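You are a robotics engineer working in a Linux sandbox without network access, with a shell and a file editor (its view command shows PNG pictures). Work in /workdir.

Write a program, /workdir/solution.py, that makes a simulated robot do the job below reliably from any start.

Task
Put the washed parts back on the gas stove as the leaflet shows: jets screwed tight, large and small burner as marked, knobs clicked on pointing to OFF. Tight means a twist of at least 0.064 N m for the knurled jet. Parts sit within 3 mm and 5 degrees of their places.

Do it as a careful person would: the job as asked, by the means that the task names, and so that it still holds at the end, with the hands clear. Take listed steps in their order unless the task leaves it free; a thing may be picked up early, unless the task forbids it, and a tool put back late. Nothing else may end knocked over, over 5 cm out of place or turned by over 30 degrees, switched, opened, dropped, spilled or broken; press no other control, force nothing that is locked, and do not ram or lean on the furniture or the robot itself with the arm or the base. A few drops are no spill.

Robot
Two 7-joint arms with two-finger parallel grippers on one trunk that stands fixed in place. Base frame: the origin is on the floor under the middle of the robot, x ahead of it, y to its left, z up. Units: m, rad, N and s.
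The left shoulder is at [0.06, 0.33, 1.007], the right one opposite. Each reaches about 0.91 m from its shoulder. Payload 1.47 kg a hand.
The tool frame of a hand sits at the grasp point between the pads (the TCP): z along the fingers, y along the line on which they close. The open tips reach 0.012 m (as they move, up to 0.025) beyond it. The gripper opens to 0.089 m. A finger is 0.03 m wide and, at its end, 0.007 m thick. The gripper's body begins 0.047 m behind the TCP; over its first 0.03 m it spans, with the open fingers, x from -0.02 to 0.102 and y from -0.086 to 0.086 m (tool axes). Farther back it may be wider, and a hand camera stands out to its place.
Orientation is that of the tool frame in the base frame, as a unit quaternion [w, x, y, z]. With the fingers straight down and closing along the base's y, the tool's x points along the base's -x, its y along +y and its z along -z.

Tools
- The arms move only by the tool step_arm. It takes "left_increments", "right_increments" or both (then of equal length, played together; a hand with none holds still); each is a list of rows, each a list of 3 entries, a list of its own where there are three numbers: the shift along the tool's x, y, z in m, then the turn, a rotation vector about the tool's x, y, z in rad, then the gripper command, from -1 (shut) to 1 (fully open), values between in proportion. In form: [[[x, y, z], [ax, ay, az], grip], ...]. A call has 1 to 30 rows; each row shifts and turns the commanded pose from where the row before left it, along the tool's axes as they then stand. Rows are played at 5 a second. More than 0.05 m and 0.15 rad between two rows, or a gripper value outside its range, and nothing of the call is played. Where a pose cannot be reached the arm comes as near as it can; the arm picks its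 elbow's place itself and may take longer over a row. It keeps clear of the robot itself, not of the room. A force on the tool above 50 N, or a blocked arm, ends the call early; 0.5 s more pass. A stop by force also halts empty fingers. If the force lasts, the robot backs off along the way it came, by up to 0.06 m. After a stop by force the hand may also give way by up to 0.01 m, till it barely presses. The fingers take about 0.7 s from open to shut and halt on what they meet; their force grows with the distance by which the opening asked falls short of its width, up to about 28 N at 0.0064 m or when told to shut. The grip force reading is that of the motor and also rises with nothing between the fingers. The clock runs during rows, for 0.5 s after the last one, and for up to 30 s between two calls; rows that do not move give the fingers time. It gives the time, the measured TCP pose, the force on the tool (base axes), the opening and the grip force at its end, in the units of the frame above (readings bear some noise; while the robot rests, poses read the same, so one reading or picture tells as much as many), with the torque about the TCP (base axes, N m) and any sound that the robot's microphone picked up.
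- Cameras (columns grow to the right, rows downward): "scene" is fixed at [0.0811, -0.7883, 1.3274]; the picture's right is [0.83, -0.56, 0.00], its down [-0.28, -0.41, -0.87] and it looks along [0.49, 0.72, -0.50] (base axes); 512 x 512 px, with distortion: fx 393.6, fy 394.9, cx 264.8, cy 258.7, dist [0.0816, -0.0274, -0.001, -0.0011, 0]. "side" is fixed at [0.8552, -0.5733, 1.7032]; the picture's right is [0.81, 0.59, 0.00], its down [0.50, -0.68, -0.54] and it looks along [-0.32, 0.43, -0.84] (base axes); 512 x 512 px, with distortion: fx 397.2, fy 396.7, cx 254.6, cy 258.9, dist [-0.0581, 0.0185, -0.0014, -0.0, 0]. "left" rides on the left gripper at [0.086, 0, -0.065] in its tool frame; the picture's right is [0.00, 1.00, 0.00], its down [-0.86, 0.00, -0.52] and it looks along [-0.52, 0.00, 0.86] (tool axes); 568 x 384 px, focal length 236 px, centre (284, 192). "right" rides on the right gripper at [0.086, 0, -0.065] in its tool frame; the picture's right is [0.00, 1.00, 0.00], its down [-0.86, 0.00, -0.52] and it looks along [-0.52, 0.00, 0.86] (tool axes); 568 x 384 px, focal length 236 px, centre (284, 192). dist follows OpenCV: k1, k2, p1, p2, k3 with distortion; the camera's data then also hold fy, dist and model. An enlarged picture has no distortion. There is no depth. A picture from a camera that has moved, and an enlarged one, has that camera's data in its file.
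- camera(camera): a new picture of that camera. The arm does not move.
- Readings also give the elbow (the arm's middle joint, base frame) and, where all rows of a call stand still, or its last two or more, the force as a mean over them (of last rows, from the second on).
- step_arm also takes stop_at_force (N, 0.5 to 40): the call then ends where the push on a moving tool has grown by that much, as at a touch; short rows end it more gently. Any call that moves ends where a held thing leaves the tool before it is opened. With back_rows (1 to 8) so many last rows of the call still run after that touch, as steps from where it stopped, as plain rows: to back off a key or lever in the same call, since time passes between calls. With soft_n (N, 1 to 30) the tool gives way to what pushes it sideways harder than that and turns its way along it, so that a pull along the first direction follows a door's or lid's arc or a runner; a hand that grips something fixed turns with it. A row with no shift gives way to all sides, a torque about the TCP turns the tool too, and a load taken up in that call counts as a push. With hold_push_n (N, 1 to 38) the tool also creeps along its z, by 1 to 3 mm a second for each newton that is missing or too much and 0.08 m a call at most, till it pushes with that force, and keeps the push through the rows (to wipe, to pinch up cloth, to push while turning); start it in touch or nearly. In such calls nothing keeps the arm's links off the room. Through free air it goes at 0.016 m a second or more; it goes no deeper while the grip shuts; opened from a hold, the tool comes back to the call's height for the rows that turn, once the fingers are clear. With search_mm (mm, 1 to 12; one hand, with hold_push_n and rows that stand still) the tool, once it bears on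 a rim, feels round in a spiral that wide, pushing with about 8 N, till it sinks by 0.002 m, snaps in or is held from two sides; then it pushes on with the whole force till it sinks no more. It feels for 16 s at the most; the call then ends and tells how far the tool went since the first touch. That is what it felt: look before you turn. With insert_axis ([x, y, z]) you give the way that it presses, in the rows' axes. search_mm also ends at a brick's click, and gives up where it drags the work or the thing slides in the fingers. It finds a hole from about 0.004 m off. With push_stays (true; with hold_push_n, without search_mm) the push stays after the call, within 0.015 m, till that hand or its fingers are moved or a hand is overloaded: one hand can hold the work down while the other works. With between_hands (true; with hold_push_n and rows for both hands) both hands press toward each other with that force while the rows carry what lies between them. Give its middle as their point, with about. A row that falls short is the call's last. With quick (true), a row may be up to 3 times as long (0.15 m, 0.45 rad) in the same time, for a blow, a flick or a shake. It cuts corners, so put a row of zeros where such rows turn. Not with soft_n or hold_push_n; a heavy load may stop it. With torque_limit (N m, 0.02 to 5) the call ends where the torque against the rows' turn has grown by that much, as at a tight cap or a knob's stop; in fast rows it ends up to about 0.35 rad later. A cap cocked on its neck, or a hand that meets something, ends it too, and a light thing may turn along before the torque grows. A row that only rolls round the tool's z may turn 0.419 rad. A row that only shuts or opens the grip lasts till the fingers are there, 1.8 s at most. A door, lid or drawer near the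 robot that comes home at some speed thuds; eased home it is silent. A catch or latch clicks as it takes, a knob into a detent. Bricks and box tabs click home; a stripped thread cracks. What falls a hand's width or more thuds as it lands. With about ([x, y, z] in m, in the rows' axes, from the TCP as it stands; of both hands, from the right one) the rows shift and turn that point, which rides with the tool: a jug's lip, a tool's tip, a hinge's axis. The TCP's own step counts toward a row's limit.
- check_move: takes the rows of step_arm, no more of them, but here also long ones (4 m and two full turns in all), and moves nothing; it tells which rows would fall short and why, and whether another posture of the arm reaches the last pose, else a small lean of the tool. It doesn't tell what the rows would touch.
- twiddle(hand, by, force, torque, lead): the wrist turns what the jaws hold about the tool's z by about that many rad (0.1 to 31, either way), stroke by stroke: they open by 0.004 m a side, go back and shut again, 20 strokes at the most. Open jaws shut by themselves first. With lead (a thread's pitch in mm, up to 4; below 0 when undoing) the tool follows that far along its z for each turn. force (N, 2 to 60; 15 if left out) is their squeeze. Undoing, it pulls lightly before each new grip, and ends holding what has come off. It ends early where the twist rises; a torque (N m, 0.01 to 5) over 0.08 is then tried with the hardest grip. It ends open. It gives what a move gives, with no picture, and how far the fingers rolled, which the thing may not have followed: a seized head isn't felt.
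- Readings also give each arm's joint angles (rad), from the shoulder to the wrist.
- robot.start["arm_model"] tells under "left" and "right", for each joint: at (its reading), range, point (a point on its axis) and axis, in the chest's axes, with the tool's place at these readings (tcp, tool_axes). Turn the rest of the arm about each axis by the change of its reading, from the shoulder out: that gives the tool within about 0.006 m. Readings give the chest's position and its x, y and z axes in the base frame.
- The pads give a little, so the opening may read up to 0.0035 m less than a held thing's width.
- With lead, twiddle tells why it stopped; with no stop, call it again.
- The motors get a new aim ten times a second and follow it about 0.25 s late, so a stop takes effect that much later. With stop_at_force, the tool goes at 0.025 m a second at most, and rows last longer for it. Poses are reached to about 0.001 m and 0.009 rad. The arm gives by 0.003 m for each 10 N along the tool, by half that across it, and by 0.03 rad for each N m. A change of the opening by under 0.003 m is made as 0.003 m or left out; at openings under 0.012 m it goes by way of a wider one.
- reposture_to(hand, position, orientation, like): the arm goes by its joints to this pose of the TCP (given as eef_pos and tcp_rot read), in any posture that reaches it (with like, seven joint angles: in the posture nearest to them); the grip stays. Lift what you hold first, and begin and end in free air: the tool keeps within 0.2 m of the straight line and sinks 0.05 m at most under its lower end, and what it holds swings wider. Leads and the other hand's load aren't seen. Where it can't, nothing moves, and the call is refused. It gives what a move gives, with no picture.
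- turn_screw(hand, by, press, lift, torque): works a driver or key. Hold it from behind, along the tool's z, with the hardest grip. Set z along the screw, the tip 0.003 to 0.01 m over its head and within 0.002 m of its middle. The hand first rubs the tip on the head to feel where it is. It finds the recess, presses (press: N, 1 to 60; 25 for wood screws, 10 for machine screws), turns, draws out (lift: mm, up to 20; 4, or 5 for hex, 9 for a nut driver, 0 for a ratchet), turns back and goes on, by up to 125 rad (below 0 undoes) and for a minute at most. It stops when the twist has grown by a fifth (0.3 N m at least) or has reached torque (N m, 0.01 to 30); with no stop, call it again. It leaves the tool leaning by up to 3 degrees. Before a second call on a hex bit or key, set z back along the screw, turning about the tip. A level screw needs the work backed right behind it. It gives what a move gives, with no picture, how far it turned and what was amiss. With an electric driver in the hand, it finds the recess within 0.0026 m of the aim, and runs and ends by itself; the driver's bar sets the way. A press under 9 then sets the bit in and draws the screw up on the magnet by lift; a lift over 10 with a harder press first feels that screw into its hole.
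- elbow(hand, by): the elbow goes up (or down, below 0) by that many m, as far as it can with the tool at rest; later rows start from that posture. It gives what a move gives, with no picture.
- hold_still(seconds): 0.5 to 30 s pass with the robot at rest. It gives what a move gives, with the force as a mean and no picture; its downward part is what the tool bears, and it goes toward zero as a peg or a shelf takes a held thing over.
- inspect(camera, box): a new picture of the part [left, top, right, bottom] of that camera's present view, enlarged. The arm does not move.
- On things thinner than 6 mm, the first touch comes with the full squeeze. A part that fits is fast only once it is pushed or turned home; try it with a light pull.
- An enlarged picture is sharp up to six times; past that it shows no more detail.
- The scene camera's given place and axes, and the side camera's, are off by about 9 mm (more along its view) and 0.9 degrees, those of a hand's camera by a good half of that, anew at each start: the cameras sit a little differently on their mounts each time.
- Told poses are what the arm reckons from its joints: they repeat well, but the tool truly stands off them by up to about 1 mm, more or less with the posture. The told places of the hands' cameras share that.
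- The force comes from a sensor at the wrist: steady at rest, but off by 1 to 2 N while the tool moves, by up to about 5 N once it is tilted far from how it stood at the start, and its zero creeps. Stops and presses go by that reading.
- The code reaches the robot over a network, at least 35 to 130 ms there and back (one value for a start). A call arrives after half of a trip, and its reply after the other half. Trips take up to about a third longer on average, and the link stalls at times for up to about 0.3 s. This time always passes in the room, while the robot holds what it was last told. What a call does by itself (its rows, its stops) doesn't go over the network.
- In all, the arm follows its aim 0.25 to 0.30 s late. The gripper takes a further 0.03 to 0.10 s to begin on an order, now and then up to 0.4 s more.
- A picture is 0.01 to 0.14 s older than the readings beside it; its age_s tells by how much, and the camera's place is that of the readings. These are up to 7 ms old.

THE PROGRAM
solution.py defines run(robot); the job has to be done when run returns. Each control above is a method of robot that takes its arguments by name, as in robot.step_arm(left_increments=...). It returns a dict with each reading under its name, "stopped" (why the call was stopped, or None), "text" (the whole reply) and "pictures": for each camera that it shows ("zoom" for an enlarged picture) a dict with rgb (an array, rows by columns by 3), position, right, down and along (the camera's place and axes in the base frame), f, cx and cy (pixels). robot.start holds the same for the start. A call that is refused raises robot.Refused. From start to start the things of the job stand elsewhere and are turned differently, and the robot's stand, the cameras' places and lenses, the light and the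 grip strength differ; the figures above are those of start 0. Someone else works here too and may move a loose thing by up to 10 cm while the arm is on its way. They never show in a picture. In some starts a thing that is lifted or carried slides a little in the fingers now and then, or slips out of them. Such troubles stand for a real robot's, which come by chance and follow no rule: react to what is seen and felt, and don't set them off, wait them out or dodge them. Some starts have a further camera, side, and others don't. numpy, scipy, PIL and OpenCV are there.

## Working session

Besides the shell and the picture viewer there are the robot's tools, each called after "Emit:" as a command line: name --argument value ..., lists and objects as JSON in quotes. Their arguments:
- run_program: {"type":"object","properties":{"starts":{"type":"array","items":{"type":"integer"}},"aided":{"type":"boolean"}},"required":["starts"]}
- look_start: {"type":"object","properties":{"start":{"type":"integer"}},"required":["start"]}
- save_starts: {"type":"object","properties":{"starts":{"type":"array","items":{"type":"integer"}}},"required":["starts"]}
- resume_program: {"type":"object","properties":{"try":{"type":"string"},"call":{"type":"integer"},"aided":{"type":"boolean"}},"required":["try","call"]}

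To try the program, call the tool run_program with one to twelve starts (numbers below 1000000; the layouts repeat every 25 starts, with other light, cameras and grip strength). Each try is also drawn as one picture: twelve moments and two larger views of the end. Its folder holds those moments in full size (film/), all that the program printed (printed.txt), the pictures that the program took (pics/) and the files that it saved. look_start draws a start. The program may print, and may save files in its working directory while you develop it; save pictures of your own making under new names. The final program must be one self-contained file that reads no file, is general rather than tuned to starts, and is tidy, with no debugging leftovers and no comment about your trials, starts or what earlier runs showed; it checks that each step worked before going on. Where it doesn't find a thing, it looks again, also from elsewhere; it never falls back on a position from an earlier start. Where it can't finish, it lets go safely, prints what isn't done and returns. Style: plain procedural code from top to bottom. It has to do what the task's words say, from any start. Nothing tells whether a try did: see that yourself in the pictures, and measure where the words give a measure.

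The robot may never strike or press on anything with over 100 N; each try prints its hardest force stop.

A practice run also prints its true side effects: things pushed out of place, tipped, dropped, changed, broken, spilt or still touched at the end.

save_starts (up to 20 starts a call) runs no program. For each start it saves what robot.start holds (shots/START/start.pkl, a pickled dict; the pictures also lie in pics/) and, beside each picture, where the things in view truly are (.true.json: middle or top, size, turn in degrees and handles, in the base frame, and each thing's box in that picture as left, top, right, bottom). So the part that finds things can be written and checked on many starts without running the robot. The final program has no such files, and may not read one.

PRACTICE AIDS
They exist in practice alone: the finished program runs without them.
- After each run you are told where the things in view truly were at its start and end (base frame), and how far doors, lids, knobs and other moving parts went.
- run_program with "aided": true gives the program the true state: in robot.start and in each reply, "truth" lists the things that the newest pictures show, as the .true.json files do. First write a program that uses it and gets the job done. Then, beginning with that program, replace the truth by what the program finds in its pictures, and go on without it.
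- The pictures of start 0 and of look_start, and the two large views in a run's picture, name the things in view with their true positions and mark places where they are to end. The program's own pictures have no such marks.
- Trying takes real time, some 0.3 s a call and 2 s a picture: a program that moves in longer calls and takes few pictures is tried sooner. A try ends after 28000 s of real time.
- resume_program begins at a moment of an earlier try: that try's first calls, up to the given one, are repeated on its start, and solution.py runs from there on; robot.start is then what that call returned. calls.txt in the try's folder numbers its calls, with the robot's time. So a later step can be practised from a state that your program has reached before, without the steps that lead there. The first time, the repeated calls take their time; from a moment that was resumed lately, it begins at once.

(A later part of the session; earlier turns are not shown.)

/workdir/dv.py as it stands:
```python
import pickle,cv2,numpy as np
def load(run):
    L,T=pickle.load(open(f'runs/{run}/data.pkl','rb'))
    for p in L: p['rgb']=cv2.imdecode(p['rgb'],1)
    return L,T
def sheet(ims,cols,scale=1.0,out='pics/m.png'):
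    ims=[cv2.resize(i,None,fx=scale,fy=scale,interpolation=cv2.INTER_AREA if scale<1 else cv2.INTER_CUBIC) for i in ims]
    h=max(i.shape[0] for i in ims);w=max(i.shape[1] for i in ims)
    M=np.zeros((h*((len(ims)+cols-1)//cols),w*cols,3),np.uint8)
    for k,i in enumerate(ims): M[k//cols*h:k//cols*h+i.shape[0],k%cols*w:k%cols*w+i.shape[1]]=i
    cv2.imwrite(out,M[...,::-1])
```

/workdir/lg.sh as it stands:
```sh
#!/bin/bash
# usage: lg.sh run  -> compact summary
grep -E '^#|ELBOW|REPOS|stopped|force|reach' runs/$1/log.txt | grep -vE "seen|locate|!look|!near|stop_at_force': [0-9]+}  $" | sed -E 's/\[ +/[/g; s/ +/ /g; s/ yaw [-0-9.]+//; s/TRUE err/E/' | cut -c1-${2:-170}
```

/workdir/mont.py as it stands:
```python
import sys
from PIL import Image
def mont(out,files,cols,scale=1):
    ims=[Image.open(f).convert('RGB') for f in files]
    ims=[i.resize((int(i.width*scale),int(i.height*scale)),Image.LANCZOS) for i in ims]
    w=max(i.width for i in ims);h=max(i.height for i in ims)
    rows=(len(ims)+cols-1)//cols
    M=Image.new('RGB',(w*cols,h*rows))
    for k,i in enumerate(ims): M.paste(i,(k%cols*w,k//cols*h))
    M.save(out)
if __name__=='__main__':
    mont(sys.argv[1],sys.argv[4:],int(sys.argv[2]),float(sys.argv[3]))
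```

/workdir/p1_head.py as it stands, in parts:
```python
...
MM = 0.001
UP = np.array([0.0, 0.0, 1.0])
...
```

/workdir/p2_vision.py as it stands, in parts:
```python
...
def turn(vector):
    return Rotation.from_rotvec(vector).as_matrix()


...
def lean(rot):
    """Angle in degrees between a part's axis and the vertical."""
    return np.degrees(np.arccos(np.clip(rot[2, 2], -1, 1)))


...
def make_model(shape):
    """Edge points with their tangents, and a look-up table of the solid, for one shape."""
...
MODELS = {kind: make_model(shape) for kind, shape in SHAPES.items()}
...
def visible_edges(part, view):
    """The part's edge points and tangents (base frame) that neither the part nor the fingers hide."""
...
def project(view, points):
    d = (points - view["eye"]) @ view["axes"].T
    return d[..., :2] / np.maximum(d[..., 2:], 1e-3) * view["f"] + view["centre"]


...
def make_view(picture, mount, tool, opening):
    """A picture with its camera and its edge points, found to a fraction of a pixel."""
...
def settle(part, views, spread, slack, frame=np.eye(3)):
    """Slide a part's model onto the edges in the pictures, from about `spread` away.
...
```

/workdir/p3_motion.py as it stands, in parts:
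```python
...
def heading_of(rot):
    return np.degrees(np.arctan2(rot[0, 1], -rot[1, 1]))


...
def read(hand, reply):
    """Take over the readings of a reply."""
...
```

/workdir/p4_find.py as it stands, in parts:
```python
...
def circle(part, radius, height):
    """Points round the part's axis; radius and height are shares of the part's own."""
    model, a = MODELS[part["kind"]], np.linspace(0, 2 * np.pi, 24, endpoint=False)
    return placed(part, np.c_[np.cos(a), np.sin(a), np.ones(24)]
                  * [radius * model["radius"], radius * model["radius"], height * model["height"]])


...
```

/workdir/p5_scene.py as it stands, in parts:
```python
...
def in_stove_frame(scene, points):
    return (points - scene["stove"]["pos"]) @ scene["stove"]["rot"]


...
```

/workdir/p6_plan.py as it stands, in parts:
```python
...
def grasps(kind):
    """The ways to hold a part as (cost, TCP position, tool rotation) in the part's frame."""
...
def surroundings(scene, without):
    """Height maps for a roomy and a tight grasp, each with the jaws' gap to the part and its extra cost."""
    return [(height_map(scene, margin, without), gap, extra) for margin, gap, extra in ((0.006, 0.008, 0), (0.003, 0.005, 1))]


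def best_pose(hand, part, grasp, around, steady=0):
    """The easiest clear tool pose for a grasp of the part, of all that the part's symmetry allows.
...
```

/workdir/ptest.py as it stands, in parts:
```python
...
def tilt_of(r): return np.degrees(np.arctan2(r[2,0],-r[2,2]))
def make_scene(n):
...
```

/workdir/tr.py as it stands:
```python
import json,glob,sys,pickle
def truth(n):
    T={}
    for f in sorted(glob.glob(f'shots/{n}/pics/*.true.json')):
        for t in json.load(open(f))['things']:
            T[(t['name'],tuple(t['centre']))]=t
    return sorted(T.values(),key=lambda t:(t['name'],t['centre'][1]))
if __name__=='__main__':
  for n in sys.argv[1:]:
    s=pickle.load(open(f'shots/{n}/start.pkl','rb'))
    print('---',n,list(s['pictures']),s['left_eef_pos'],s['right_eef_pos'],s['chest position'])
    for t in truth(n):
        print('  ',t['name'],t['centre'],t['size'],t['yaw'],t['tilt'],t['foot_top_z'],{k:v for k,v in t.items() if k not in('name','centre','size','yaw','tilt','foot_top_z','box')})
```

Emit:
run_program --starts '[9]' --aided true

```text
start 9: the program ran to its end; ended at 1183 s after 734 calls; force stops 0; side effects: none; picture: runs/016_start9/film.png
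truly, at the start (base frame, m): gas stove middle [0.619, -0.01, 0.787], turned -90.0 degrees; drip dish middle [0.504, 0.298, 0.756], turned 86.0 degrees; large burner base middle [0.744, -0.456, 0.767], turned 73.0 degrees; large flame ring middle [0.618, 0.444, 0.755], turned -128.0 degrees; large burner cap middle [0.517, -0.464, 0.756], turned -17.0 degrees; pan support middle [0.665, 0.285, 0.782], turned -90.0 degrees; drip dish middle [0.445, -0.334, 0.756], turned -178.0 degrees; small burner base middle [0.695, 0.42, 0.767], turned -90.0 degrees; small flame ring middle [0.609, -0.429, 0.755], turned -179.0 degrees; small burner cap middle [0.48, 0.42, 0.756], turned -90.0 degrees; pan support middle [0.665, -0.305, 0.782], turned -90.0 degrees; knurled jet middle [0.448, 0.058, 0.759], turned -163.0 degrees; gas knob middle [0.41, -0.019, 0.761], turned 41.0 degrees; knurled jet middle [0.456, 0.184, 0.759], turned -34.0 degrees; gas knob middle [0.421, -0.151, 0.761], turned 50.0 degrees; draining board middle [0.58, -0.01, 0.748], turned -90.0 degrees
truly, at the end (base frame, m): gas stove middle [0.618, -0.01, 0.787], turned -90.0 degrees; drip dish middle [0.648, 0.081, 0.814], turned 57.0 degrees; large burner base middle [0.649, 0.082, 0.828], turned 118.0 degrees; large flame ring middle [0.649, 0.081, 0.846], turned -173.0 degrees; large burner cap middle [0.65, 0.081, 0.852], turned 86.0 degrees; pan support middle [0.648, 0.082, 0.84], turned -90.0 degrees; drip dish middle [0.648, -0.102, 0.814], turned 168.0 degrees; small burner base middle [0.649, -0.102, 0.828], turned -135.0 degrees; small flame ring middle [0.649, -0.102, 0.846], turned -129.0 degrees; small burner cap middle [0.649, -0.103, 0.852], turned 154.0 degrees; pan support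 middle [0.647, -0.103, 0.84], turned -90.0 degrees; knurled jet middle [0.648, -0.102, 0.825], turned -139.0 degrees; gas knob middle [0.522, 0.036, 0.822], turned -91.0 degrees; knurled jet middle [0.648, 0.082, 0.825], turned -49.0 degrees; gas knob middle [0.522, -0.056, 0.822], turned -90.0 degrees; cross handle middle [0.665, 0.595, 0.748], turned -70.0 degrees
Trying again: the support is not where it was
```

```bash
cd /workdir; awk '/-> support/{f=1} f' runs/016_start9/log.txt > /tmp/l.txt; mkdir -p runs/tmp; cp /tmp/l.txt runs/tmp/log.txt; ./lg.sh tmp 260; grep -E "look|near|seen" /tmp/l.txt | cut -c1-140; grep -c ELBOW runs/016_start9/log.txt;  grep -c REPOS runs/016_start9/log.txt
```

```text
# l plan cost 0.1 gap 8 pick h-45 t-0 end h-45 t0 -> support[[0.6477 0.081 0.8067] l0.0 y45 s-1.00] 1.2271 2
# l TROUBLE the support is not where it was
# l plan cost 0.1 gap 8 pick h-46 t-0 end h-45 t0 -> support[[0.6477 0.081 0.8067] l0.0 y45 s-1.00] 1.2345 2
# l plan cost 0.1 gap 8 pick h-46 t-0 end h-45 t0 -> support[[0.6477 0.081 0.8067] l0.0 y45 s-1.00] 1.2358 2
# l !hover support[[0.6003 0.2983 0.749 ] l0.0 y44 s0.68] ov151 E [-0.7 -0.7 -1. ] tilt 0
# l !hold support[[0.5998 0.2989 0.793 ] l0.4 y-46 s0.59] moved [-0.3446 -0.231 0.1507] [-0.0231 -0.118 0.236 ] ov152 E [0. -0.2 -1. ] tilt 0
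# l !mate dish[[0.6475 0.0809 0.8079] l0.0 y-0 s0.41] [-0.1656 -0.0519 -0. ] ov153 E [-0.5 -0.1 0.4] tilt 0
# l !hold support[[0.6263 0.1016 0.8661] l0.3 y-45 s0.58] moved [0.2697 -0.1075 0.0756] [0.0518 0.127 -0.0202] ov154 E [-0.6 -0.3 -1.9] tilt 0
# l !hold support[[0.6475 0.0805 0.8314] l0.4 y-45 s0.56] moved [-0.1631 -0.0272 0.2079] [-0.0595 -0.0029 -0.0394] ov155 E [-0.4 -0.3 -1.6] tilt 0
 1007.3 l n7 at [0.6154 0.1136 0.8851] h-45 t0 err [-0. -0.2 1.6] F [-0.1 -0.2 -1.9] T [0.08 0.01 -0.01] w 6.8 q [6 30 19 92 -10 60 -17] e0.03 est 0.535 [0 59 -24] {'stop_at_force': 5} stopped in row 7 (left hand): the force on the tool changed by as much as w
# l !down support[[0.6475 0.0815 0.8066] l0.3 y-45 s-1.00] -0.0756 E [-0.4 -0.4 -1.4] tilt 0
# l !placed support[[0.6475 0.0813 0.8064] l0.0 y45 s0.61] [-0.0253 0.3913 -0.3252] ov157 E [-0.5 -0.7 -1.6] tilt 0
# r plan cost 0.1 gap 8 pick h45 t-0 end h45 t0 -> support[[0.6475 -0.103 0.8067] l0.0 y45 s-1.00] 1.4379 2
# r plan cost 0.1 gap 8 pick h45 t-0 end h45 t0 -> support[[0.6475 -0.103 0.8067] l0.0 y45 s-1.00] 1.238 2
# r !hover support[[0.6652 -0.3062 0.7479] l0.0 y45 s0.63] ov159 E [0.2 -1.2 -2.1] tilt 0
# r !hold support[[0.6662 -0.3068 0.7925] l0.2 y45 s0.59] moved [-0.5727 1.4259 0.0347] [0.0065 0.014 0.0894] ov160 E [0.2 -1.9 -2.5] tilt 0
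# r !mate dish[[0.6477 -0.1034 0.8068] l0.0 y-0 s0.42] [0.2662 -0.3965 0. ] ov161 E [-0.3 -1.4 -0.7] tilt 0
# r !hold support[[0.6279 -0.1244 0.8587] l0.2 y45 s0.55] moved [0.3056 -0.3566 0.2385] [-0.0139 0.0335 -0.0179] ov162 E [-0.1 -1.5 -2.3] tilt 0
# r !hold support[[0.6483 -0.103 0.831 ] l0.2 y45 s0.53] moved [-0.046 0.2795 -0.0227] [0.0058 -0.0457 0.039 ] ov163 E [0.2 -1.1 -2. ] tilt 0
# r !down support[[0.6472 -0.1042 0.8056] l0.3 y45 s-1.00] -1.1292 E [0.1 -1.4 -2.4] tilt 0
# r !placed support[[0.6472 -0.1044 0.8052] l0.0 y45 s0.54] [-0.5068 -0.982 -1.4875] ov165 E [0.2 -1.4 -2.8] tilt 0
# r plan cost 0.3 gap 8 pick h131 t-1 end h-0 t0 -> knob[[0.5231 0.0353 0.8107] l0.0 y-0 s-1.00] 2.178 2
# r plan cost 0.4 gap 8 pick h131 t-0 end h-0 t0 -> knob[[0.5231 0.0353 0.8107] l0.0 y-0 s-1.00] 2.1916 2
# r !hover knob[[0.4101 -0.0205 0.748 ] l0.0 y131 s0.56] ov167 E [0.1 -1.5 -2. ] tilt 0
# r !hold knob[[0.41 -0.0219 0.7752] l4.6 y131 s0.41] moved [-0.2205 -1.0255 -1.8352] [-0.061 -4.6199 -0.0728] ov168 E [0.4 -1.3 0.2] tilt 0
# r !mate stem[[0.5225 0.0349 0.8077] l0.0 y-0 s0.78] [-0.6806 -0.3106 -0. ] ov169
# r !hold knob[[0.4807 0.0345 0.8232] l0.7 y-0 s0.55] moved [1.6882 2.285 0.3736] [-0.0027 0.5999 0.1382] ov170 E [-0.4 -1.6 -0.8] tilt 4
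# r !hold knob[[0.5232 0.0351 0.8352] l0.1 y-0 s0.54] moved [-0.1376 0.1599 0.144 ] [-0.0637 -0.1915 0.0383] ov171 E [0.2 -0.9 -0.8] tilt 4
 1104.7 r n7 at [0.5197 0.0368 0.8616] h-0 t4 err [0.6 0.5 6.7] F [-1.1 -0.6 0.4] T [-0.01 0.02 0.03] w 10.0 q [50 27 -12 100 4 50 37] e0.02 est 0.507 [-3 50 -42] {'stop_at_force': 5} stopped in row 7 (right hand): the force on the tool changed by as much as w
# r !down knob[[0.5225 0.0354 0.822 ] l0.0 y-0 s-1.00] 11.2838 E [0.5 -1.6 -1. ] tilt 4
 1109.6 r n29 at [0.5194 0.0368 0.8605] h-0 t4 err [0.4 0.6 18.9] F [-0.9 -0.6 -0.5] T [-0.09 0.12 0.02] w 10.0 q [50 27 -12 100 4 50 37] e0.02 est 0.508 [-3 50 -42] {'stop_at_force': 25} stopped in row 22 (right hand): the force on the tool changed by as much
# r !placed knob[[0.5215 0.0347 0.8085] l0.0 y-0 s0.47] [-0.9439 -0.2103 -2.2171] ov173 E [-0.5 -1.3 -2.5] tilt 0
# r plan cost 0.6 gap 8 pick h140 t-2 end h-0 t0 -> knob[[0.5227 -0.0567 0.8107] l0.0 y-0 s-1.00] 2.4379 2
# r plan cost 0.6 gap 8 pick h140 t-0 end h-0 t0 -> knob[[0.5227 -0.0567 0.8107] l0.0 y-0 s-1.00] 2.4456 2
# r !hover knob[[0.4216 -0.1524 0.7483] l0.0 y140 s0.48] ov175 E [0.6 -1.4 -1.7] tilt 0
# r !hold knob[[0.4216 -0.153 0.7761] l3.6 y140 s0.50] moved [0.6406 -0.7186 -1.4644] [-0.0545 -3.6393 -0.0337] ov176 E [0.1 -1.5 0.1] tilt 0
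# r !mate stem[[0.5224 -0.057 0.8077] l0.0 y-0 s0.80] [-0.3633 -0.225 -0. ] ov177
# r !hold knob[[0.4795 -0.0576 0.8244] l0.2 y-1 s0.55] moved [1.1222 1.9739 -0.1839] [-0.2967 -0.2135 0.3161] ov178 E [0.6 -0.6 0.4] tilt 3
# r !hold knob[[0.5231 -0.057 0.8359] l0.0 y0 s0.55] moved [0.212 0.0641 0.0704] [0.0212 -0.0656 -0.0055] ov179 E [0.1 -1. -0.1] tilt 4
 1157.0 r n8 at [0.5187 -0.0559 0.8606] h0 t4 err [-0.2 -0.3 7.5] F [0. 0.2 -0.2] T [-0.04 0.01 0.04] w 10.0 q [42 17 -11 114 2 45 30] e0.01 est 0.454 [-3 45 -33] {'stop_at_force': 5} stopped in row 8 (right hand): the force on the tool changed by as much as w
# r !down knob[[0.5218 -0.0571 0.8217] l0.1 y0 s-1.00] 11.0387 E [-0.2 -1.1 -0.3] tilt 4
# r !placed knob[[0.5216 -0.0569 0.8087] l0.0 y1 s0.58] [-0.7669 0.0237 -1.9611] ov181 E [-0.4 -0.9 -2.3] tilt 0
# l !look support[[0.6792 0.2931 0.7443] l0.8 y24 s0.07] ov147  TRUE err [78.4 -6.4 -5.7] tilt 0 yaw -90.0
# l seen support[[0.6002 0.2983 0.7499] l0.3 y44 s0.68]
# l !look support[[0.6003 0.2983 0.7491] l0.1 y44 s0.70] ov150  TRUE err [-0.6 -0.7 -0.9] tilt 0 yaw -90.0
# l !near support[[0.6003 0.2982 0.749 ] l0.1 y44 s0.67] ov151  TRUE err [-0.7 -0.7 -1. ] tilt 0 yaw -90.0
# r !look support[[ 0.6652 -0.3062  0.7485] l0.1 y45 s0.69] ov158  TRUE err [ 0.2 -1.1 -1.5] tilt 0 yaw -90.0
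# r !near support[[ 0.6652 -0.3062  0.7477] l0.1 y45 s0.61] ov159  TRUE err [ 0.2 -1.1 -2.3] tilt 0 yaw -90.0
# r !look knob[[ 0.4103 -0.0207  0.7472] l1.0 y131 s0.65] ov166  TRUE err [ 0.2 -1.5 -2.9] tilt 0 yaw 41.0
# r !near knob[[ 0.4104 -0.0209  0.7476] l0.3 y131 s0.57] ov167  TRUE err [ 0.4 -1.9 -2.4] tilt 0 yaw 41.0
# r !look knob[[ 0.4221 -0.1525  0.7469] l1.1 y140 s0.71] ov174  TRUE err [ 0.9 -1.4 -3.1] tilt 0 yaw 50.0
# r !near knob[[ 0.422  -0.153   0.7477] l0.4 y140 s0.61] ov175  TRUE err [ 1.  -2.  -2.3] tilt 0 yaw 50.0
2
0
```

View /workdir/runs/016_start9/film.png

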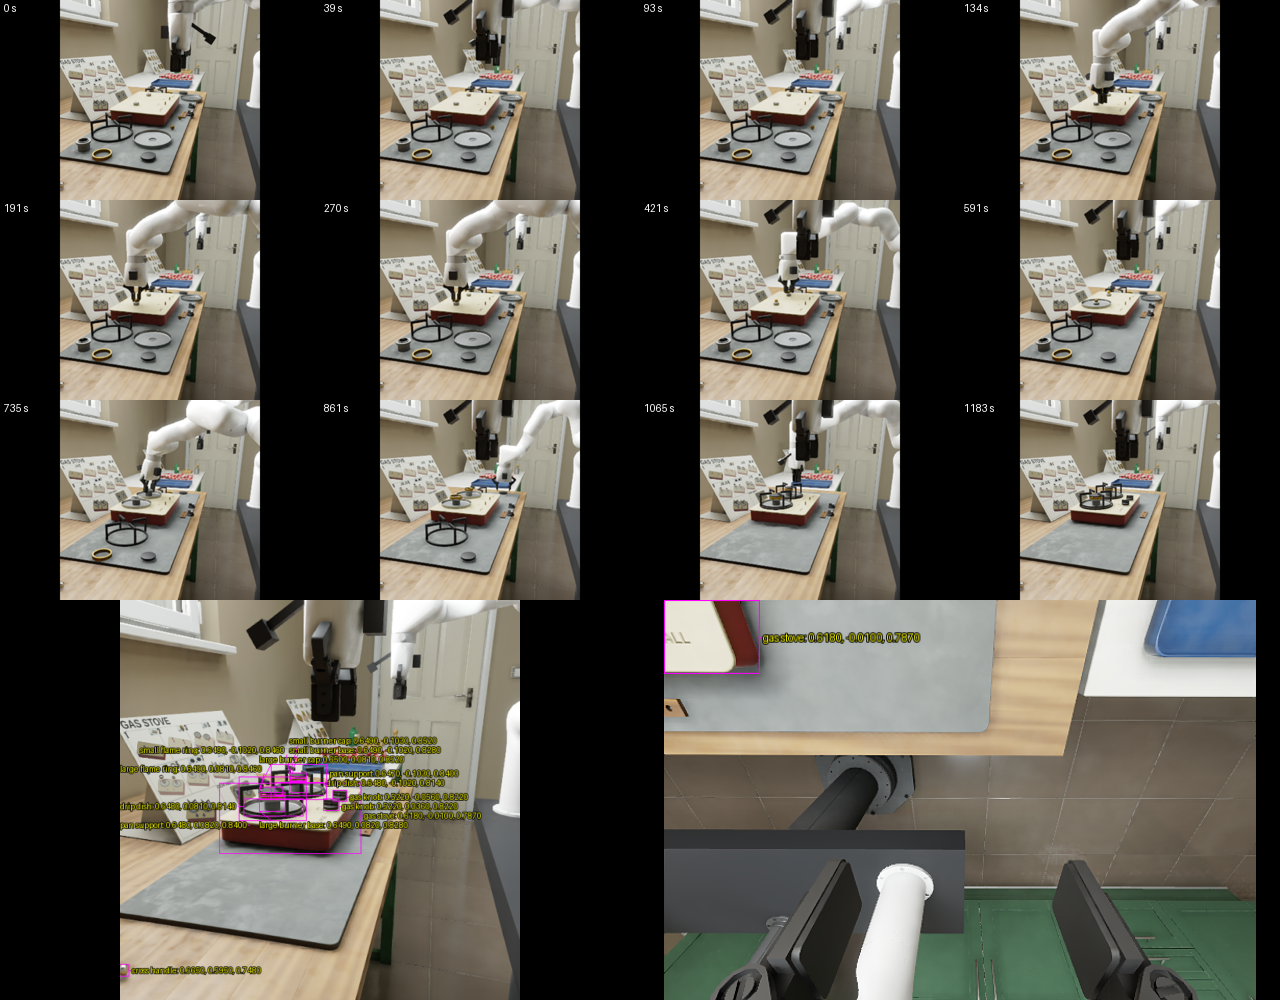

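```bash
cd /workdir; grep -E "^ +(110[0-9]|111[0-5]|115[5-9]|116[0-6])\." runs/016_start9/log.txt | sed -E 's/q \[.*est/ /' | cut -c1-420; cd runs/016_start9; python ../../mont.py ../../pics/m.png 2 0.75 ov_166.jpg ov_167.jpg ov_168.jpg ov_173.jpg
```

```text
  1101.0 r n11 at [0.5204 0.0365 0.8748] h-0 t4 err [ 0.7  0.3 -0.4] F [ 0.   0.  -0.2] T [0.   0.   0.03] w 10.0   0.510 [ -3  52 -42]   
  1102.7 r n4 at [0.5194 0.036  0.8746] h-0 t4 err [ 0.5 -0.  -0.6] F [-0.2  0.2 -0.3] T [-0.05 -0.03  0.03] w 10.0   0.509 [ -3  51 -42]   
  1104.7 r n7 at [0.5197 0.0368 0.8616] h-0 t4 err [0.6 0.5 6.7] F [-1.1 -0.6  0.4] T [-0.01  0.02  0.03] w 10.0   0.507 [ -3  50 -42] {'stop_at_force': 5} stopped in row 7 (right hand): the force on the tool changed by as much as was asked; the  
  1109.6 r n29 at [0.5194 0.0368 0.8605] h-0 t4 err [ 0.4  0.6 18.9] F [-0.9 -0.6 -0.5] T [-0.09  0.12  0.02] w 10.0   0.508 [ -3  50 -42] {'stop_at_force': 25} stopped in row 22 (right hand): the force on the tool changed by as much as was asked; the 
  1110.8 r n2 at [0.52   0.0367 0.8612] h-0 t4 err [1.  0.5 0.7] F [0.  0.1 0. ] T [-0.02  0.02  0.04] w 26.0   0.507 [ -3  50 -42]   
  1112.8 r n7 at [0.5199 0.0365 0.876 ] h-0 t4 err [0.9 0.3 0.5] F [-0.2  0.4 -0.1] T [-0.07 -0.02  0.03] w 26.0   0.510 [ -3  52 -42]   
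  1115.4 r n9 at [0.5199 0.0366 0.876 ] h-0 t4 err [0.9 0.4 0.5] F [-0.2  0.3  0. ] T [-0.04 -0.01  0.03] w 26.0   0.510 [ -3  52 -42]   
  1157.0 r n8 at [ 0.5187 -0.0559  0.8606] h0 t4 err [-0.2 -0.3  7.5] F [ 0.   0.2 -0.2] T [-0.04  0.01  0.04] w 10.0   0.454 [ -3  45 -33] {'stop_at_force': 5} stopped in row 8 (right hand): the force on the tool changed by as much as was asked; the  
  1163.5 r n29 at [ 0.5193 -0.0555  0.8496] h0 t4 err [0.5 0.2 9. ] F [-10.2  -4.9  16.6] T [-0.26  0.41  0.02] w 10.0   0.454 [ -2  44 -33] {'stop_at_force': 25}  
  1165.7 r n2 at [ 0.5193 -0.0555  0.8506] h0 t4 err [ 0.5  0.2 10. ] F [-0.4 -0.2  0.2] T [ 0.03 -0.05  0.04] w 26.0   0.454 [ -2  44 -33]   
```

View /workdir/pics/m.png

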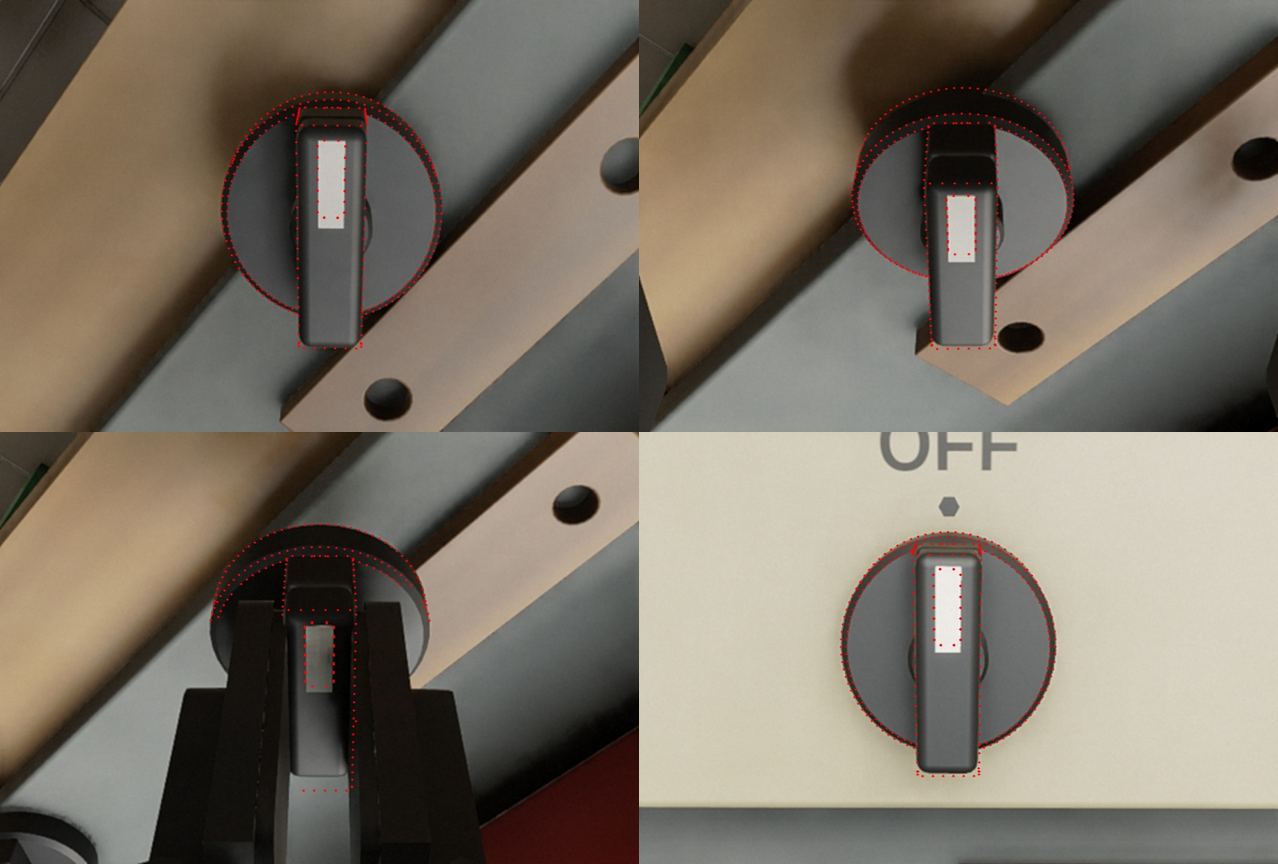

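```bash
cd /workdir; grep -E " 115[5-7]\.| 116[3-5]\." runs/016_start9/calls.txt; cp solution.py /tmp/sol_keep.py; cat > solution.py <<'EOF'
import numpy as np
def run(robot):
    for k in range(10):
        r=robot.step_arm(right_increments=[[[0.001*0.07,0,0.001],[0,0,0],-1]]*2+[[[0,0,0],[0,0,0],-1]]*2)
        print(k,r['right_eef_pos'],r['right_wrist_force'],[l for l in r['text'].split('\n') if not l.startswith(('left_','right_','chest','time'))],[(a,b) for a,b in r.items() if not a.startswith(('left','right','chest','time','text','pict'))])
EOF
```

```text
722 1157.0 s step_arm
723 1157.1 s camera
724 1163.5 s step_arm
725 1165.7 s step_arm
```

Emit:
resume_program --try "016_start9" --call 722

```text
start 9: the program ran to its end; ended at 1171 s after 10 calls; force stops 0; side effects: stove knob1 is still touched; picture: runs/017_start9/film.png
truly, at the start (base frame, m): gas stove middle [0.619, -0.01, 0.787], turned -90.0 degrees; drip dish middle [0.504, 0.298, 0.756], turned 86.0 degrees; large burner base middle [0.744, -0.456, 0.767], turned 73.0 degrees; large flame ring middle [0.618, 0.444, 0.755], turned -128.0 degrees; large burner cap middle [0.517, -0.464, 0.756], turned -17.0 degrees; pan support middle [0.665, 0.285, 0.782], turned -90.0 degrees; drip dish middle [0.445, -0.334, 0.756], turned -178.0 degrees; small burner base middle [0.695, 0.42, 0.767], turned -90.0 degrees; small flame ring middle [0.609, -0.429, 0.755], turned -179.0 degrees; small burner cap middle [0.48, 0.42, 0.756], turned -90.0 degrees; pan support middle [0.665, -0.305, 0.782], turned -90.0 degrees; knurled jet middle [0.448, 0.058, 0.759], turned -163.0 degrees; gas knob middle [0.41, -0.019, 0.761], turned 41.0 degrees; knurled jet middle [0.456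, 0.184, 0.759], turned -34.0 degrees; gas knob middle [0.421, -0.151, 0.761], turned 50.0 degrees; draining board middle [0.58, -0.01, 0.748], turned -90.0 degrees
truly, at the end (base frame, m): gas stove middle [0.618, -0.01, 0.787], turned -90.0 degrees; drip dish middle [0.648, 0.081, 0.814], turned 57.0 degrees; large burner base middle [0.649, 0.082, 0.828], turned 118.0 degrees; large flame ring middle [0.65, 0.081, 0.846], turned -173.0 degrees; large burner cap middle [0.65, 0.081, 0.852], turned 86.0 degrees; pan support middle [0.648, 0.082, 0.84], turned -90.0 degrees; drip dish middle [0.648, -0.102, 0.814], turned 168.0 degrees; small burner base middle [0.649, -0.102, 0.828], turned -135.0 degrees; small flame ring middle [0.649, -0.102, 0.846], turned -129.0 degrees; small burner cap middle [0.649, -0.103, 0.852], turned 154.0 degrees; pan support middle [0.647, -0.103, 0.84], turned -90.0 degrees; knurled jet middle [0.648, -0.102, 0.825], turned -139.0 degrees; gas knob middle [0.522, 0.036, 0.822], turned -91.0 degrees; knurled jet middle [0.648, 0.082, 0.825], turned -49.0 degrees; gas knob middle [0.522, -0.055, 0.822], turned -90.0 degrees; draining board middle [0.58, -0.01, 0.748], turned -90.0 degrees
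0 [0.519, -0.0557, 0.8588] [0.0, -0.1, 0.1] ["right joints allow a turn about the tool's z of: [3.142, -4.189]"] [('stopped', None)]
1 [0.519, -0.0555, 0.8564] [-2.5, -0.8, 0.5] ["right joints allow a turn about the tool's z of: [3.142, -4.189]"] [('stopped', None)]
2 [0.519, -0.0555, 0.8552] [-3.1, -1.1, 0.8] ["right joints allow a turn about the tool's z of: [3.142, -4.189]"] [('stopped', None)]
3 [0.5193, -0.0554, 0.8525] [-2.9, -0.6, -0.7] ["right joints allow a turn about the tool's z of: [3.142, -4.189]"] [('stopped', None)]
4 [0.5193, -0.0555, 0.8517] [-5.5, -1.6, 1.3] ["right joints allow a turn about the tool's z of: [3.142, -4.189]"] [('stopped', None)]
5 [0.5193, -0.0555, 0.8506] [-6.3, -2.2, 3.3] ["right joints allow a turn about the tool's z of: [3.142, -4.189]"] [('stopped', None)]
6 [0.5194, -0.0556, 0.8504] [-7.6, -2.0, 6.1] ["right joints allow a turn about the tool's z of: [3.142, -4.189]"] [('stopped', None)]
7 [0.5195, -0.0555, 0.8499] [-8.9, -2.9, 8.8] ["right joints allow a turn about the tool's z of: [3.142, -4.189]"] [('stopped', None)]
8 [0.5197, -0.0554, 0.8498] [-12.3, -4.3, 12.4] ["right joints allow a turn about the tool's z of: [3.142, -4.189]"] [('stopped', None)]
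9 [0.5198, -0.0554, 0.8497] [-14.0, -5.3, 16.0] ["right joints allow a turn about the tool's z of: [3.142, -4.189]"] [('stopped', None)]
```

```bash
cd /workdir; cat > off.py <<'EOF'
import pickle,glob,sys,os
for f in 'p1_head p2_vision p3_motion p4_find p5_scene p6_plan p7_handle'.split(): exec(open('/workdir/'+f+'.py').read())
np.set_printoptions(precision=4,suppress=True,linewidth=200)
def trace(*a): pass
def lv(run,n):
    p,m,t,o=pickle.load(open(f'/workdir/runs/{run}/view_{n:03d}.pkl','rb'))
    p['rgb']=cv2.imdecode(p['rgb'],1)
    return make_view(p,m,t,o)
def overlay(v,parts,scale=1.5):
    im=cv2.resize(v['picture']['rgb'],None,fx=scale,fy=scale,interpolation=cv2.INTER_CUBIC).copy()
    for part in parts:
        for p in project(v,visible_edges(part,v)[0]): cv2.circle(im,tuple(int(q) for q in np.clip((p+.5)*scale*16-8,-1e6,1e6)),14,(255,0,0),-1,cv2.LINE_AA,4)
    return im
from dv import sheet
EOF
cat > kfit.py <<'EOF'
exec(open('off.py').read())
R='016_start9'
sets=[([166,167],[0.4101,-0.0205,0.7488],131),([174,175],[0.4216,-0.1524,0.7488],140),([172,173],[0.5215,0.0347,0.8098],0),([180,181],[0.5216,-0.0569,0.8098],0)]
sets=[([lv(R,n) for n in ns],dict(kind='knob',pos=np.array(p),rot=turn(UP*np.radians(y)))) for ns,p,y in sets]
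def shape(x):
    Rr,c,hd,L,W,H,m0,m1,mw,T=x
    return dict(outline=[(4.2,0),(Rr,0),(Rr,hd-c),(Rr-c,hd),(0,hd),(0,6),(3.3,6),(3.3,0.9)],blocks=[(-L,L,-W,W,hd,H),(m0,m1,-mw,mw,H,H+0.2)])
def sc(x,show=False):
    MODELS['knob']=make_model(shape(x));t=0
    for vs,p in sets:
        for v in vs:
            q=settle(p,[v],0.4*MM,[2*MM,2*MM,0,0,0,0.05]);t+=q['score']
            if show: print(q['pos'],q['score'], settle(q,[v],0.4*MM,[3*MM]*3+[0.1]*3)['pos']-q['pos'])
    return t/8
x=np.array([18,1,8,16.6,4.8,21.7,3,15,2,15.]);b=sc(x);print(b)
for st in (0.4,0.2,0.1):
  for it in range(2):
    for k in range(9):
        for s in(1,-1):
            while 1:
                y=x.copy();y[k]+=s*st;c=sc(y)
                if c>b+1e-3: x,b=y,c
                else: break
  print(x,b)
sc(x,True)
EOF
python kfit.py
```

```text
0.5517642804289344
[18.   1.4  8.4 16.6  4.8 21.7  2.6 15.   2.  15. ] 0.5921271154611466
[18.   1.2  7.4 16.6  4.8 20.9  2.6 15.2  2.  15. ] 0.6715461743656834
[18.   1.1  7.1 16.5  4.9 20.9  2.6 15.2  1.9 15. ] 0.6983512044702488
[ 0.4101 -0.0204  0.7488] 0.6663783312403927 [ 0.     -0.      0.0001]
[ 0.4102 -0.0207  0.7488] 0.6285027896764549 [-0.0001  0.0002  0.0003]
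[ 0.4218 -0.1523  0.7488] 0.7258744903889388 [ 0.0001 -0.     -0.0001]
[ 0.4217 -0.1528  0.7488] 0.6847131992343418 [-0.0002  0.0002  0.0004]
[0.5217 0.0352 0.8098] 0.6708394552089152 [-0.0001 -0.     -0.0001]
[0.5216 0.0347 0.8098] 0.7643474555854871 [-0.0001 -0.     -0.0003]
[ 0.5216 -0.0568  0.8098] 0.6651146671614747 [-0.0001 -0.     -0.0001]
[ 0.5217 -0.057   0.8098] 0.781039247265985 [-0.     -0.     -0.0001]
```

```bash
cd /workdir; cat > solution.py <<'EOF'
import numpy as np
KNOWN=('eef_pos','tcp_rot','wrist_','_width','grip_force','joint','elbow','chest','time_s')
def run(robot):
    robot.step_arm(right_increments=[[[0,0,0],[0,-0.065,0],-1]]+[[[0,0,0],[0,0,0],-1]]*2,about=[0,0,0.04])
    for k in range(22):
        r=robot.step_arm(right_increments=[[[0,0,0.001 if k>1 else 0.005],[0,0,0],-1]]*(1 if k<14 else 2)+[[[0,0,0],[0,0,0],-1]]*2)
        print(k,r['right_eef_pos'],r['right_wrist_force'],[l for l in r['text'].split('\n') if not any(w in l for w in KNOWN)])
    print(r['text'])
EOF
grep -E " 115[0-7]\." runs/016_start9/calls.txt
```

```text
713 1150.0 s step_arm
714 1150.1 s inspect
715 1150.2 s camera
716 1150.3 s inspect
717 1150.5 s camera
718 1153.2 s step_arm
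719 1153.3 s inspect
720 1153.5 s camera
721 1154.9 s step_arm
722 1157.0 s step_arm
723 1157.1 s camera
```

Emit:
resume_program --try "016_start9" --call 721

```text
start 9: the program ran to its end; ended at 1185 s after 23 calls; force stops 0; side effects: stove knob1 is still touched; picture: runs/018_start9/film.png
truly, at the start (base frame, m): gas stove middle [0.619, -0.01, 0.787], turned -90.0 degrees; drip dish middle [0.504, 0.298, 0.756], turned 86.0 degrees; large burner base middle [0.744, -0.456, 0.767], turned 73.0 degrees; large flame ring middle [0.618, 0.444, 0.755], turned -128.0 degrees; large burner cap middle [0.517, -0.464, 0.756], turned -17.0 degrees; pan support middle [0.665, 0.285, 0.782], turned -90.0 degrees; drip dish middle [0.445, -0.334, 0.756], turned -178.0 degrees; small burner base middle [0.695, 0.42, 0.767], turned -90.0 degrees; small flame ring middle [0.609, -0.429, 0.755], turned -179.0 degrees; small burner cap middle [0.48, 0.42, 0.756], turned -90.0 degrees; pan support middle [0.665, -0.305, 0.782], turned -90.0 degrees; knurled jet middle [0.448, 0.058, 0.759], turned -163.0 degrees; gas knob middle [0.41, -0.019, 0.761], turned 41.0 degrees; knurled jet middle [0.456, 0.184, 0.759], turned -34.0 degrees; gas knob middle [0.421, -0.151, 0.761], turned 50.0 degrees; draining board middle [0.58, -0.01, 0.748], turned -90.0 degrees
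truly, at the end (base frame, m): gas stove middle [0.618, -0.01, 0.787], turned -90.0 degrees; drip dish middle [0.648, 0.081, 0.814], turned 57.0 degrees; large burner base middle [0.649, 0.082, 0.828], turned 118.0 degrees; large flame ring middle [0.65, 0.081, 0.846], turned -173.0 degrees; large burner cap middle [0.65, 0.081, 0.852], turned 86.0 degrees; pan support middle [0.648, 0.082, 0.84], turned -90.0 degrees; drip dish middle [0.648, -0.102, 0.814], turned 168.0 degrees; small burner base middle [0.649, -0.102, 0.828], turned -135.0 degrees; small flame ring middle [0.649, -0.102, 0.846], turned -129.0 degrees; small burner cap middle [0.649, -0.103, 0.852], turned 154.0 degrees; pan support middle [0.647, -0.103, 0.84], turned -90.0 degrees; knurled jet middle [0.648, -0.102, 0.825], turned -139.0 degrees; gas knob middle [0.522, 0.036, 0.822], turned -91.0 degrees; knurled jet middle [0.648, 0.082, 0.825], turned -49.0 degrees; gas knob middle [0.522, -0.056, 0.821], turned -90.0 degrees; draining board middle [0.58, -0.01, 0.748], turned -90.0 degrees
e: [-2.69, -1.57, 7.9]']
10 [0.5217, -0.0556, 0.861] [-3.4, -2.0, 9.7] ['left_mean force: [0.41, -0.32, 0.04]', 'right_mean force: [-3.5, -2.04, 9.65]']
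11 [0.5214, -0.0559, 0.8541] [-0.1, -0.4, 0.7] ['left_mean force: [0.43, -0.32, 0.05]', 'right_mean force: [-2.54, -1.45, 7.41]']
12 [0.5218, -0.0559, 0.8536] [-0.1, 0.0, -0.2] ['left_mean force: [0.41, -0.34, 0.12]', 'right_mean force: [-0.26, -0.08, -0.07]']
13 [0.5215, -0.0558, 0.8526] [-0.3, 0.0, -0.2] ['left_mean force: [0.4, -0.32, 0.12]', 'right_mean force: [-0.26, -0.09, -0.15]']
14 [0.5217, -0.0558, 0.8505] [-0.3, -0.1, -0.2] ['left_mean force: [0.39, -0.34, 0.13]', 'right_mean force: [-0.36, 0.14, -0.18]']
15 [0.5217, -0.0557, 0.8501] [-0.8, 0.0, 2.4] ['left_mean force: [0.38, -0.35, 0.11]', 'right_mean force: [-0.91, -0.17, 1.94]']
16 [0.5217, -0.0556, 0.85] [-2.4, -1.0, 5.9] ['left_mean force: [0.43, -0.34, 0.11]', 'right_mean force: [-2.36, -1.05, 5.88]']
17 [0.5217, -0.0556, 0.85] [-4.2, -2.3, 9.5] ['left_mean force: [0.4, -0.34, 0.09]', 'right_mean force: [-4.16, -2.16, 9.5]']
18 [0.5216, -0.0556, 0.8496] [-5.7, -3.0, 13.1] ['left_mean force: [0.38, -0.33, 0.08]', 'right_mean force: [-5.84, -3.12, 13.03]']
19 [0.5217, -0.0556, 0.8496] [-7.5, -4.1, 16.5] ['left_mean force: [0.41, -0.34, 0.1]', 'right_mean force: [-7.51, -4.15, 16.59]']
20 [0.5217, -0.0556, 0.8495] [-9.0, -5.3, 20.1] ['left_mean force: [0.38, -0.35, 0.1]', 'right_mean force: [-9.1, -5.14, 19.96]']
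21 [0.5212, -0.0556, 0.8487] [-12.4, -6.6, 23.1] ['left_mean force: [0.46, -0.34, 0.04]', 'right_mean force: [-12.07, -6.69, 22.99]', 'heard: snap']
time_s: 1184.6
left_eef_pos: [0.4195, 0.4494, 1.0592]
left_tcp_rot: [0.002, 1.0, -0.002, 0.0]
left_wrist_force: [0.4, -0.4, 0.1]
left_mean force: [0.46, -0.34, 0.04]
left_wrist_torque: [0.07, 0.09, -0.01]
left_width: 0.0884
left_grip_force: 0.0
left_joint angles: [-0.281, -0.337, -0.035, 2.115, -0.009, 1.363, -0.316]
left_elbow: [0.0141, 0.319, 1.301]
right_eef_pos: [0.5212, -0.0556, 0.8487]
right_tcp_rot: [-0.003, 1.0, 0.002, 0.001]
right_wrist_force: [-12.4, -6.6, 23.1]
right_mean force: [-12.07, -6.69, 22.99]
right_wrist_torque: [-0.27, 0.06, 0.03]
right_width: 0.01
right_grip_force: 28.1
right_joint angles: [0.695, 0.363, -0.175, 1.932, 0.087, 0.85, 0.471]
right_elbow: [0.183, -0.2389, 1.262]
right joints allow a turn about the tool's z of: [3.142, -4.189]
chest position: [-0.0005, -0.0, 1.007]
chest axes: [[1.0, 0.0, 0.0007], [0.0, 1.0, 0.0001], [-0.0007, -0.0001, 1.0]]
heard: snap
```

```bash
cd /workdir; grep -A6 "^  1163.5" runs/016_start9/log.txt | cut -c1-130; cat > t1.py <<'EOF'
exec(open('ptest.py').read().split("if __name__")[0])
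sc=make_scene(1)
for p in sc['parts']:
    if p['kind']=='support':
        print(p['pos'],in_stove_frame(sc,p['pos']),lean(p['rot']))
        sc2=dict(sc,parts=[p])
        ar=surroundings(sc2,[p])
        for g in grasps('support'):
            for h in sc['hands']:
                b=best_pose(h,p,g,ar)
                if b['cost']<np.inf: print(h['name'],round(g[0],2),g[1],round(tilt_of(g[2])),round(b['cost'],2),round(heading_of(b['rot'])))
EOF
python t1.py | awk 'NR<6 || /^\[/'; python tr.py 1 | grep -E "support|stove"
```

```text
  1163.5 r n29 at [ 0.5193 -0.0555  0.8496] h0 t4 err [0.5 0.2 9. ] F [-10.2  -4.9  16.6] T [-0.26  0.41  0.02] w 10.0 q [ 41  19 
  1165.7 r n2 at [ 0.5193 -0.0555  0.8506] h0 t4 err [ 0.5  0.2 10. ] F [-0.4 -0.2  0.2] T [ 0.03 -0.05  0.04] w 26.0 q [ 41  19 -
  1167.7 r n7 at [ 0.5205 -0.0555  0.8554] h0 t4 err [ 1.7  0.2 -0.2] F [-0.2  0.1  0. ] T [-0.02 -0.01  0.03] w 26.0 q [ 41  18 -
  1170.5 r n10 at [ 0.5208 -0.0554  0.8705] h0 t4 err [1.1 0.2 0.2] F [0.  0.  0.1] T [0.   0.01 0.03] w 26.0 q [ 41  17 -10 114  
  1173.3 r n9 at [ 0.5208 -0.0554  0.8705] h0 t4 err [1.1 0.2 0.2] F [0.1 0.2 0.1] T [-0.05  0.03  0.03] w 88.8 q [ 41  17 -10 114
  1176.2 r n11 at [ 0.4726 -0.0578  0.9067] h0 t4 err [ 1.  -0.3 -0. ] F [0.  0.  0.1] T [0.   0.01 0.04] w 88.8 q [ 44   6 -10 12
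#   locate knob[[ 0.5216 -0.057   0.8088] l0.3 y1 s0.58] knob[[ 0.5216 -0.0569  0.8087] l0.0 y1 s0.58]
[ 0.764 -0.363  0.749] [ 0.016 -0.295 -0.059] 0.0
right 1.42 [-0.045  0.     0.083] 0 0.09 -45
right 1.01 [-0.045  0.     0.082] 0 0.09 -45
right 0.57 [-0.045  0.     0.08 ] 0 0.09 -45
right 0.12 [-0.045  0.     0.078] 0 0.09 -45
[0.886 0.258 0.746] [ 0.138  0.326 -0.062] 4.999999999999992
   gas stove [0.718, -0.068, 0.787] [0.38, 0.258, 0.074] -90.0 0 [0.75, 0.824] {}
   pan support [0.764, -0.363, 0.782] [0.152, 0.152, 0.064] -90.0 0 [0.75, 0.814] {}
   pan support [0.889, 0.258, 0.779] [0.152, 0.152, 0.064] -93.0 5 [0.74, 0.818] {}
```

```bash
cd /workdir; ls shots/1/pics; python mont.py pics/m.png 3 0.85 $(for n in 1 3 4 8 10 11; do f=shots/$n/pics/000_side.png; [ -f $f ] || f=shots/$n/pics/000_scene.png; echo $f; done)
```

```text
000_left.json
000_left.png
000_left.true.json
000_right.json
000_right.png
000_right.true.json
000_scene.json
000_scene.png
000_scene.true.json
000_side.json
000_side.png
000_side.true.json
```

View /workdir/pics/m.png

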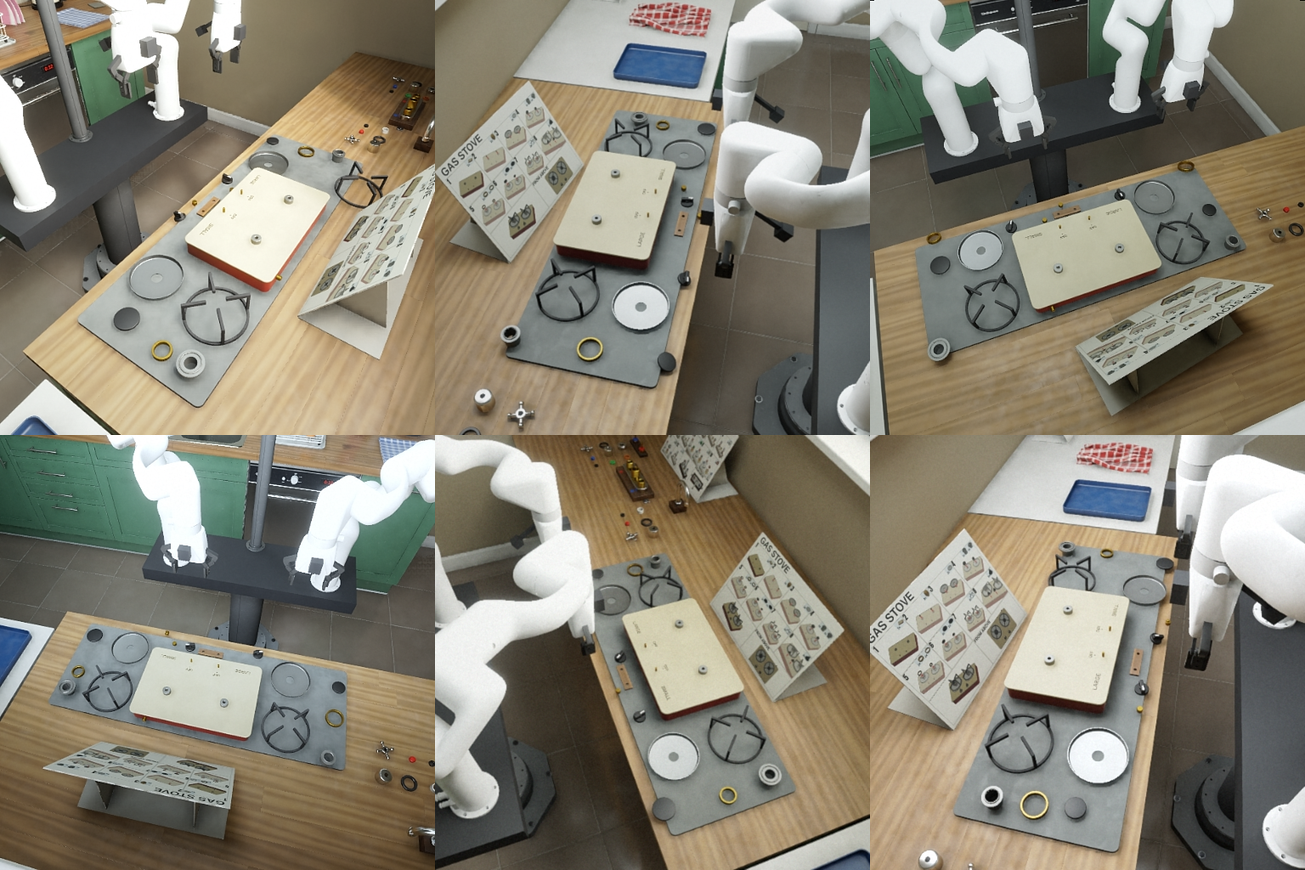

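```bash
cd /workdir; cat > t2.py <<'EOF'
import json,numpy as np,cv2,tr
def ray(n,uv):
    c=json.load(open(f'shots/{n}/pics/000_side.json'))
    K=np.array([[c['f'],0,c['cx']],[0,c.get('fy',c['f']),c['cy']],[0,0,1]])
    p=cv2.undistortPoints(np.array([[uv]],float),K,np.array(c['dist']))[0,0]
    return np.array(c['position']),p[0]*np.array(c['right'])+p[1]*np.array(c['down'])+np.array(c['along'])
for n,o,b0,b1,t0 in ((1,(0,0),(300,313),(357,213),(394,281)),(3,(435,0),(510,263),(584,157),(418+17,188)),(4,(870,0),(1076,347),(1236,277),(1108,385)),(8,(0,435),(236,768),(74,745),(236,817)),(10,(435,435),(776,700),(711,599),(844,633)),(11,(870,435),(955,729),(1028,622),(870,660))):
    c=[t for t in tr.truth(n) if 'stove' in t['name']][0]['centre'];S=np.array([c[0]+.03,c[1],.74])
    P=[]
    for b in(b0,b1):
        e,d=ray(n,(np.array(b)-o)/.85);P.append(e+d*(0.74-e[2])/d[2])
    u=(P[1]-P[0])/np.linalg.norm(P[1]-P[0]);e,d=ray(n,(np.array(t0)-o)/.85);T=e+d*((P[0]-e)@u)/(d@u)
    print(n,np.round(P[0]-S,3),np.round(P[1]-S,3),np.round(T-P[0],3))
EOF
python t2.py
```

```text
1 [ 0.169 -0.177  0.   ] [ 0.162  0.236 -0.   ] [0.145 0.002 0.223]
3 [0.2  0.22 0.  ] [ 0.14 -0.23  0.  ] [ 0.158 -0.021  0.214]
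4 [ 0.196 -0.117  0.   ] [0.163 0.394 0.   ] [0.161 0.01  0.363]
8 [0.166 0.161 0.   ] [ 0.214 -0.338  0.   ] [0.179 0.017 0.366]
10 [ 0.175 -0.223  0.   ] [0.163 0.212 0.   ] [0.147 0.004 0.242]
11 [0.175 0.302 0.   ] [ 0.116 -0.075  0.   ] [ 0.162 -0.026  0.182]
```

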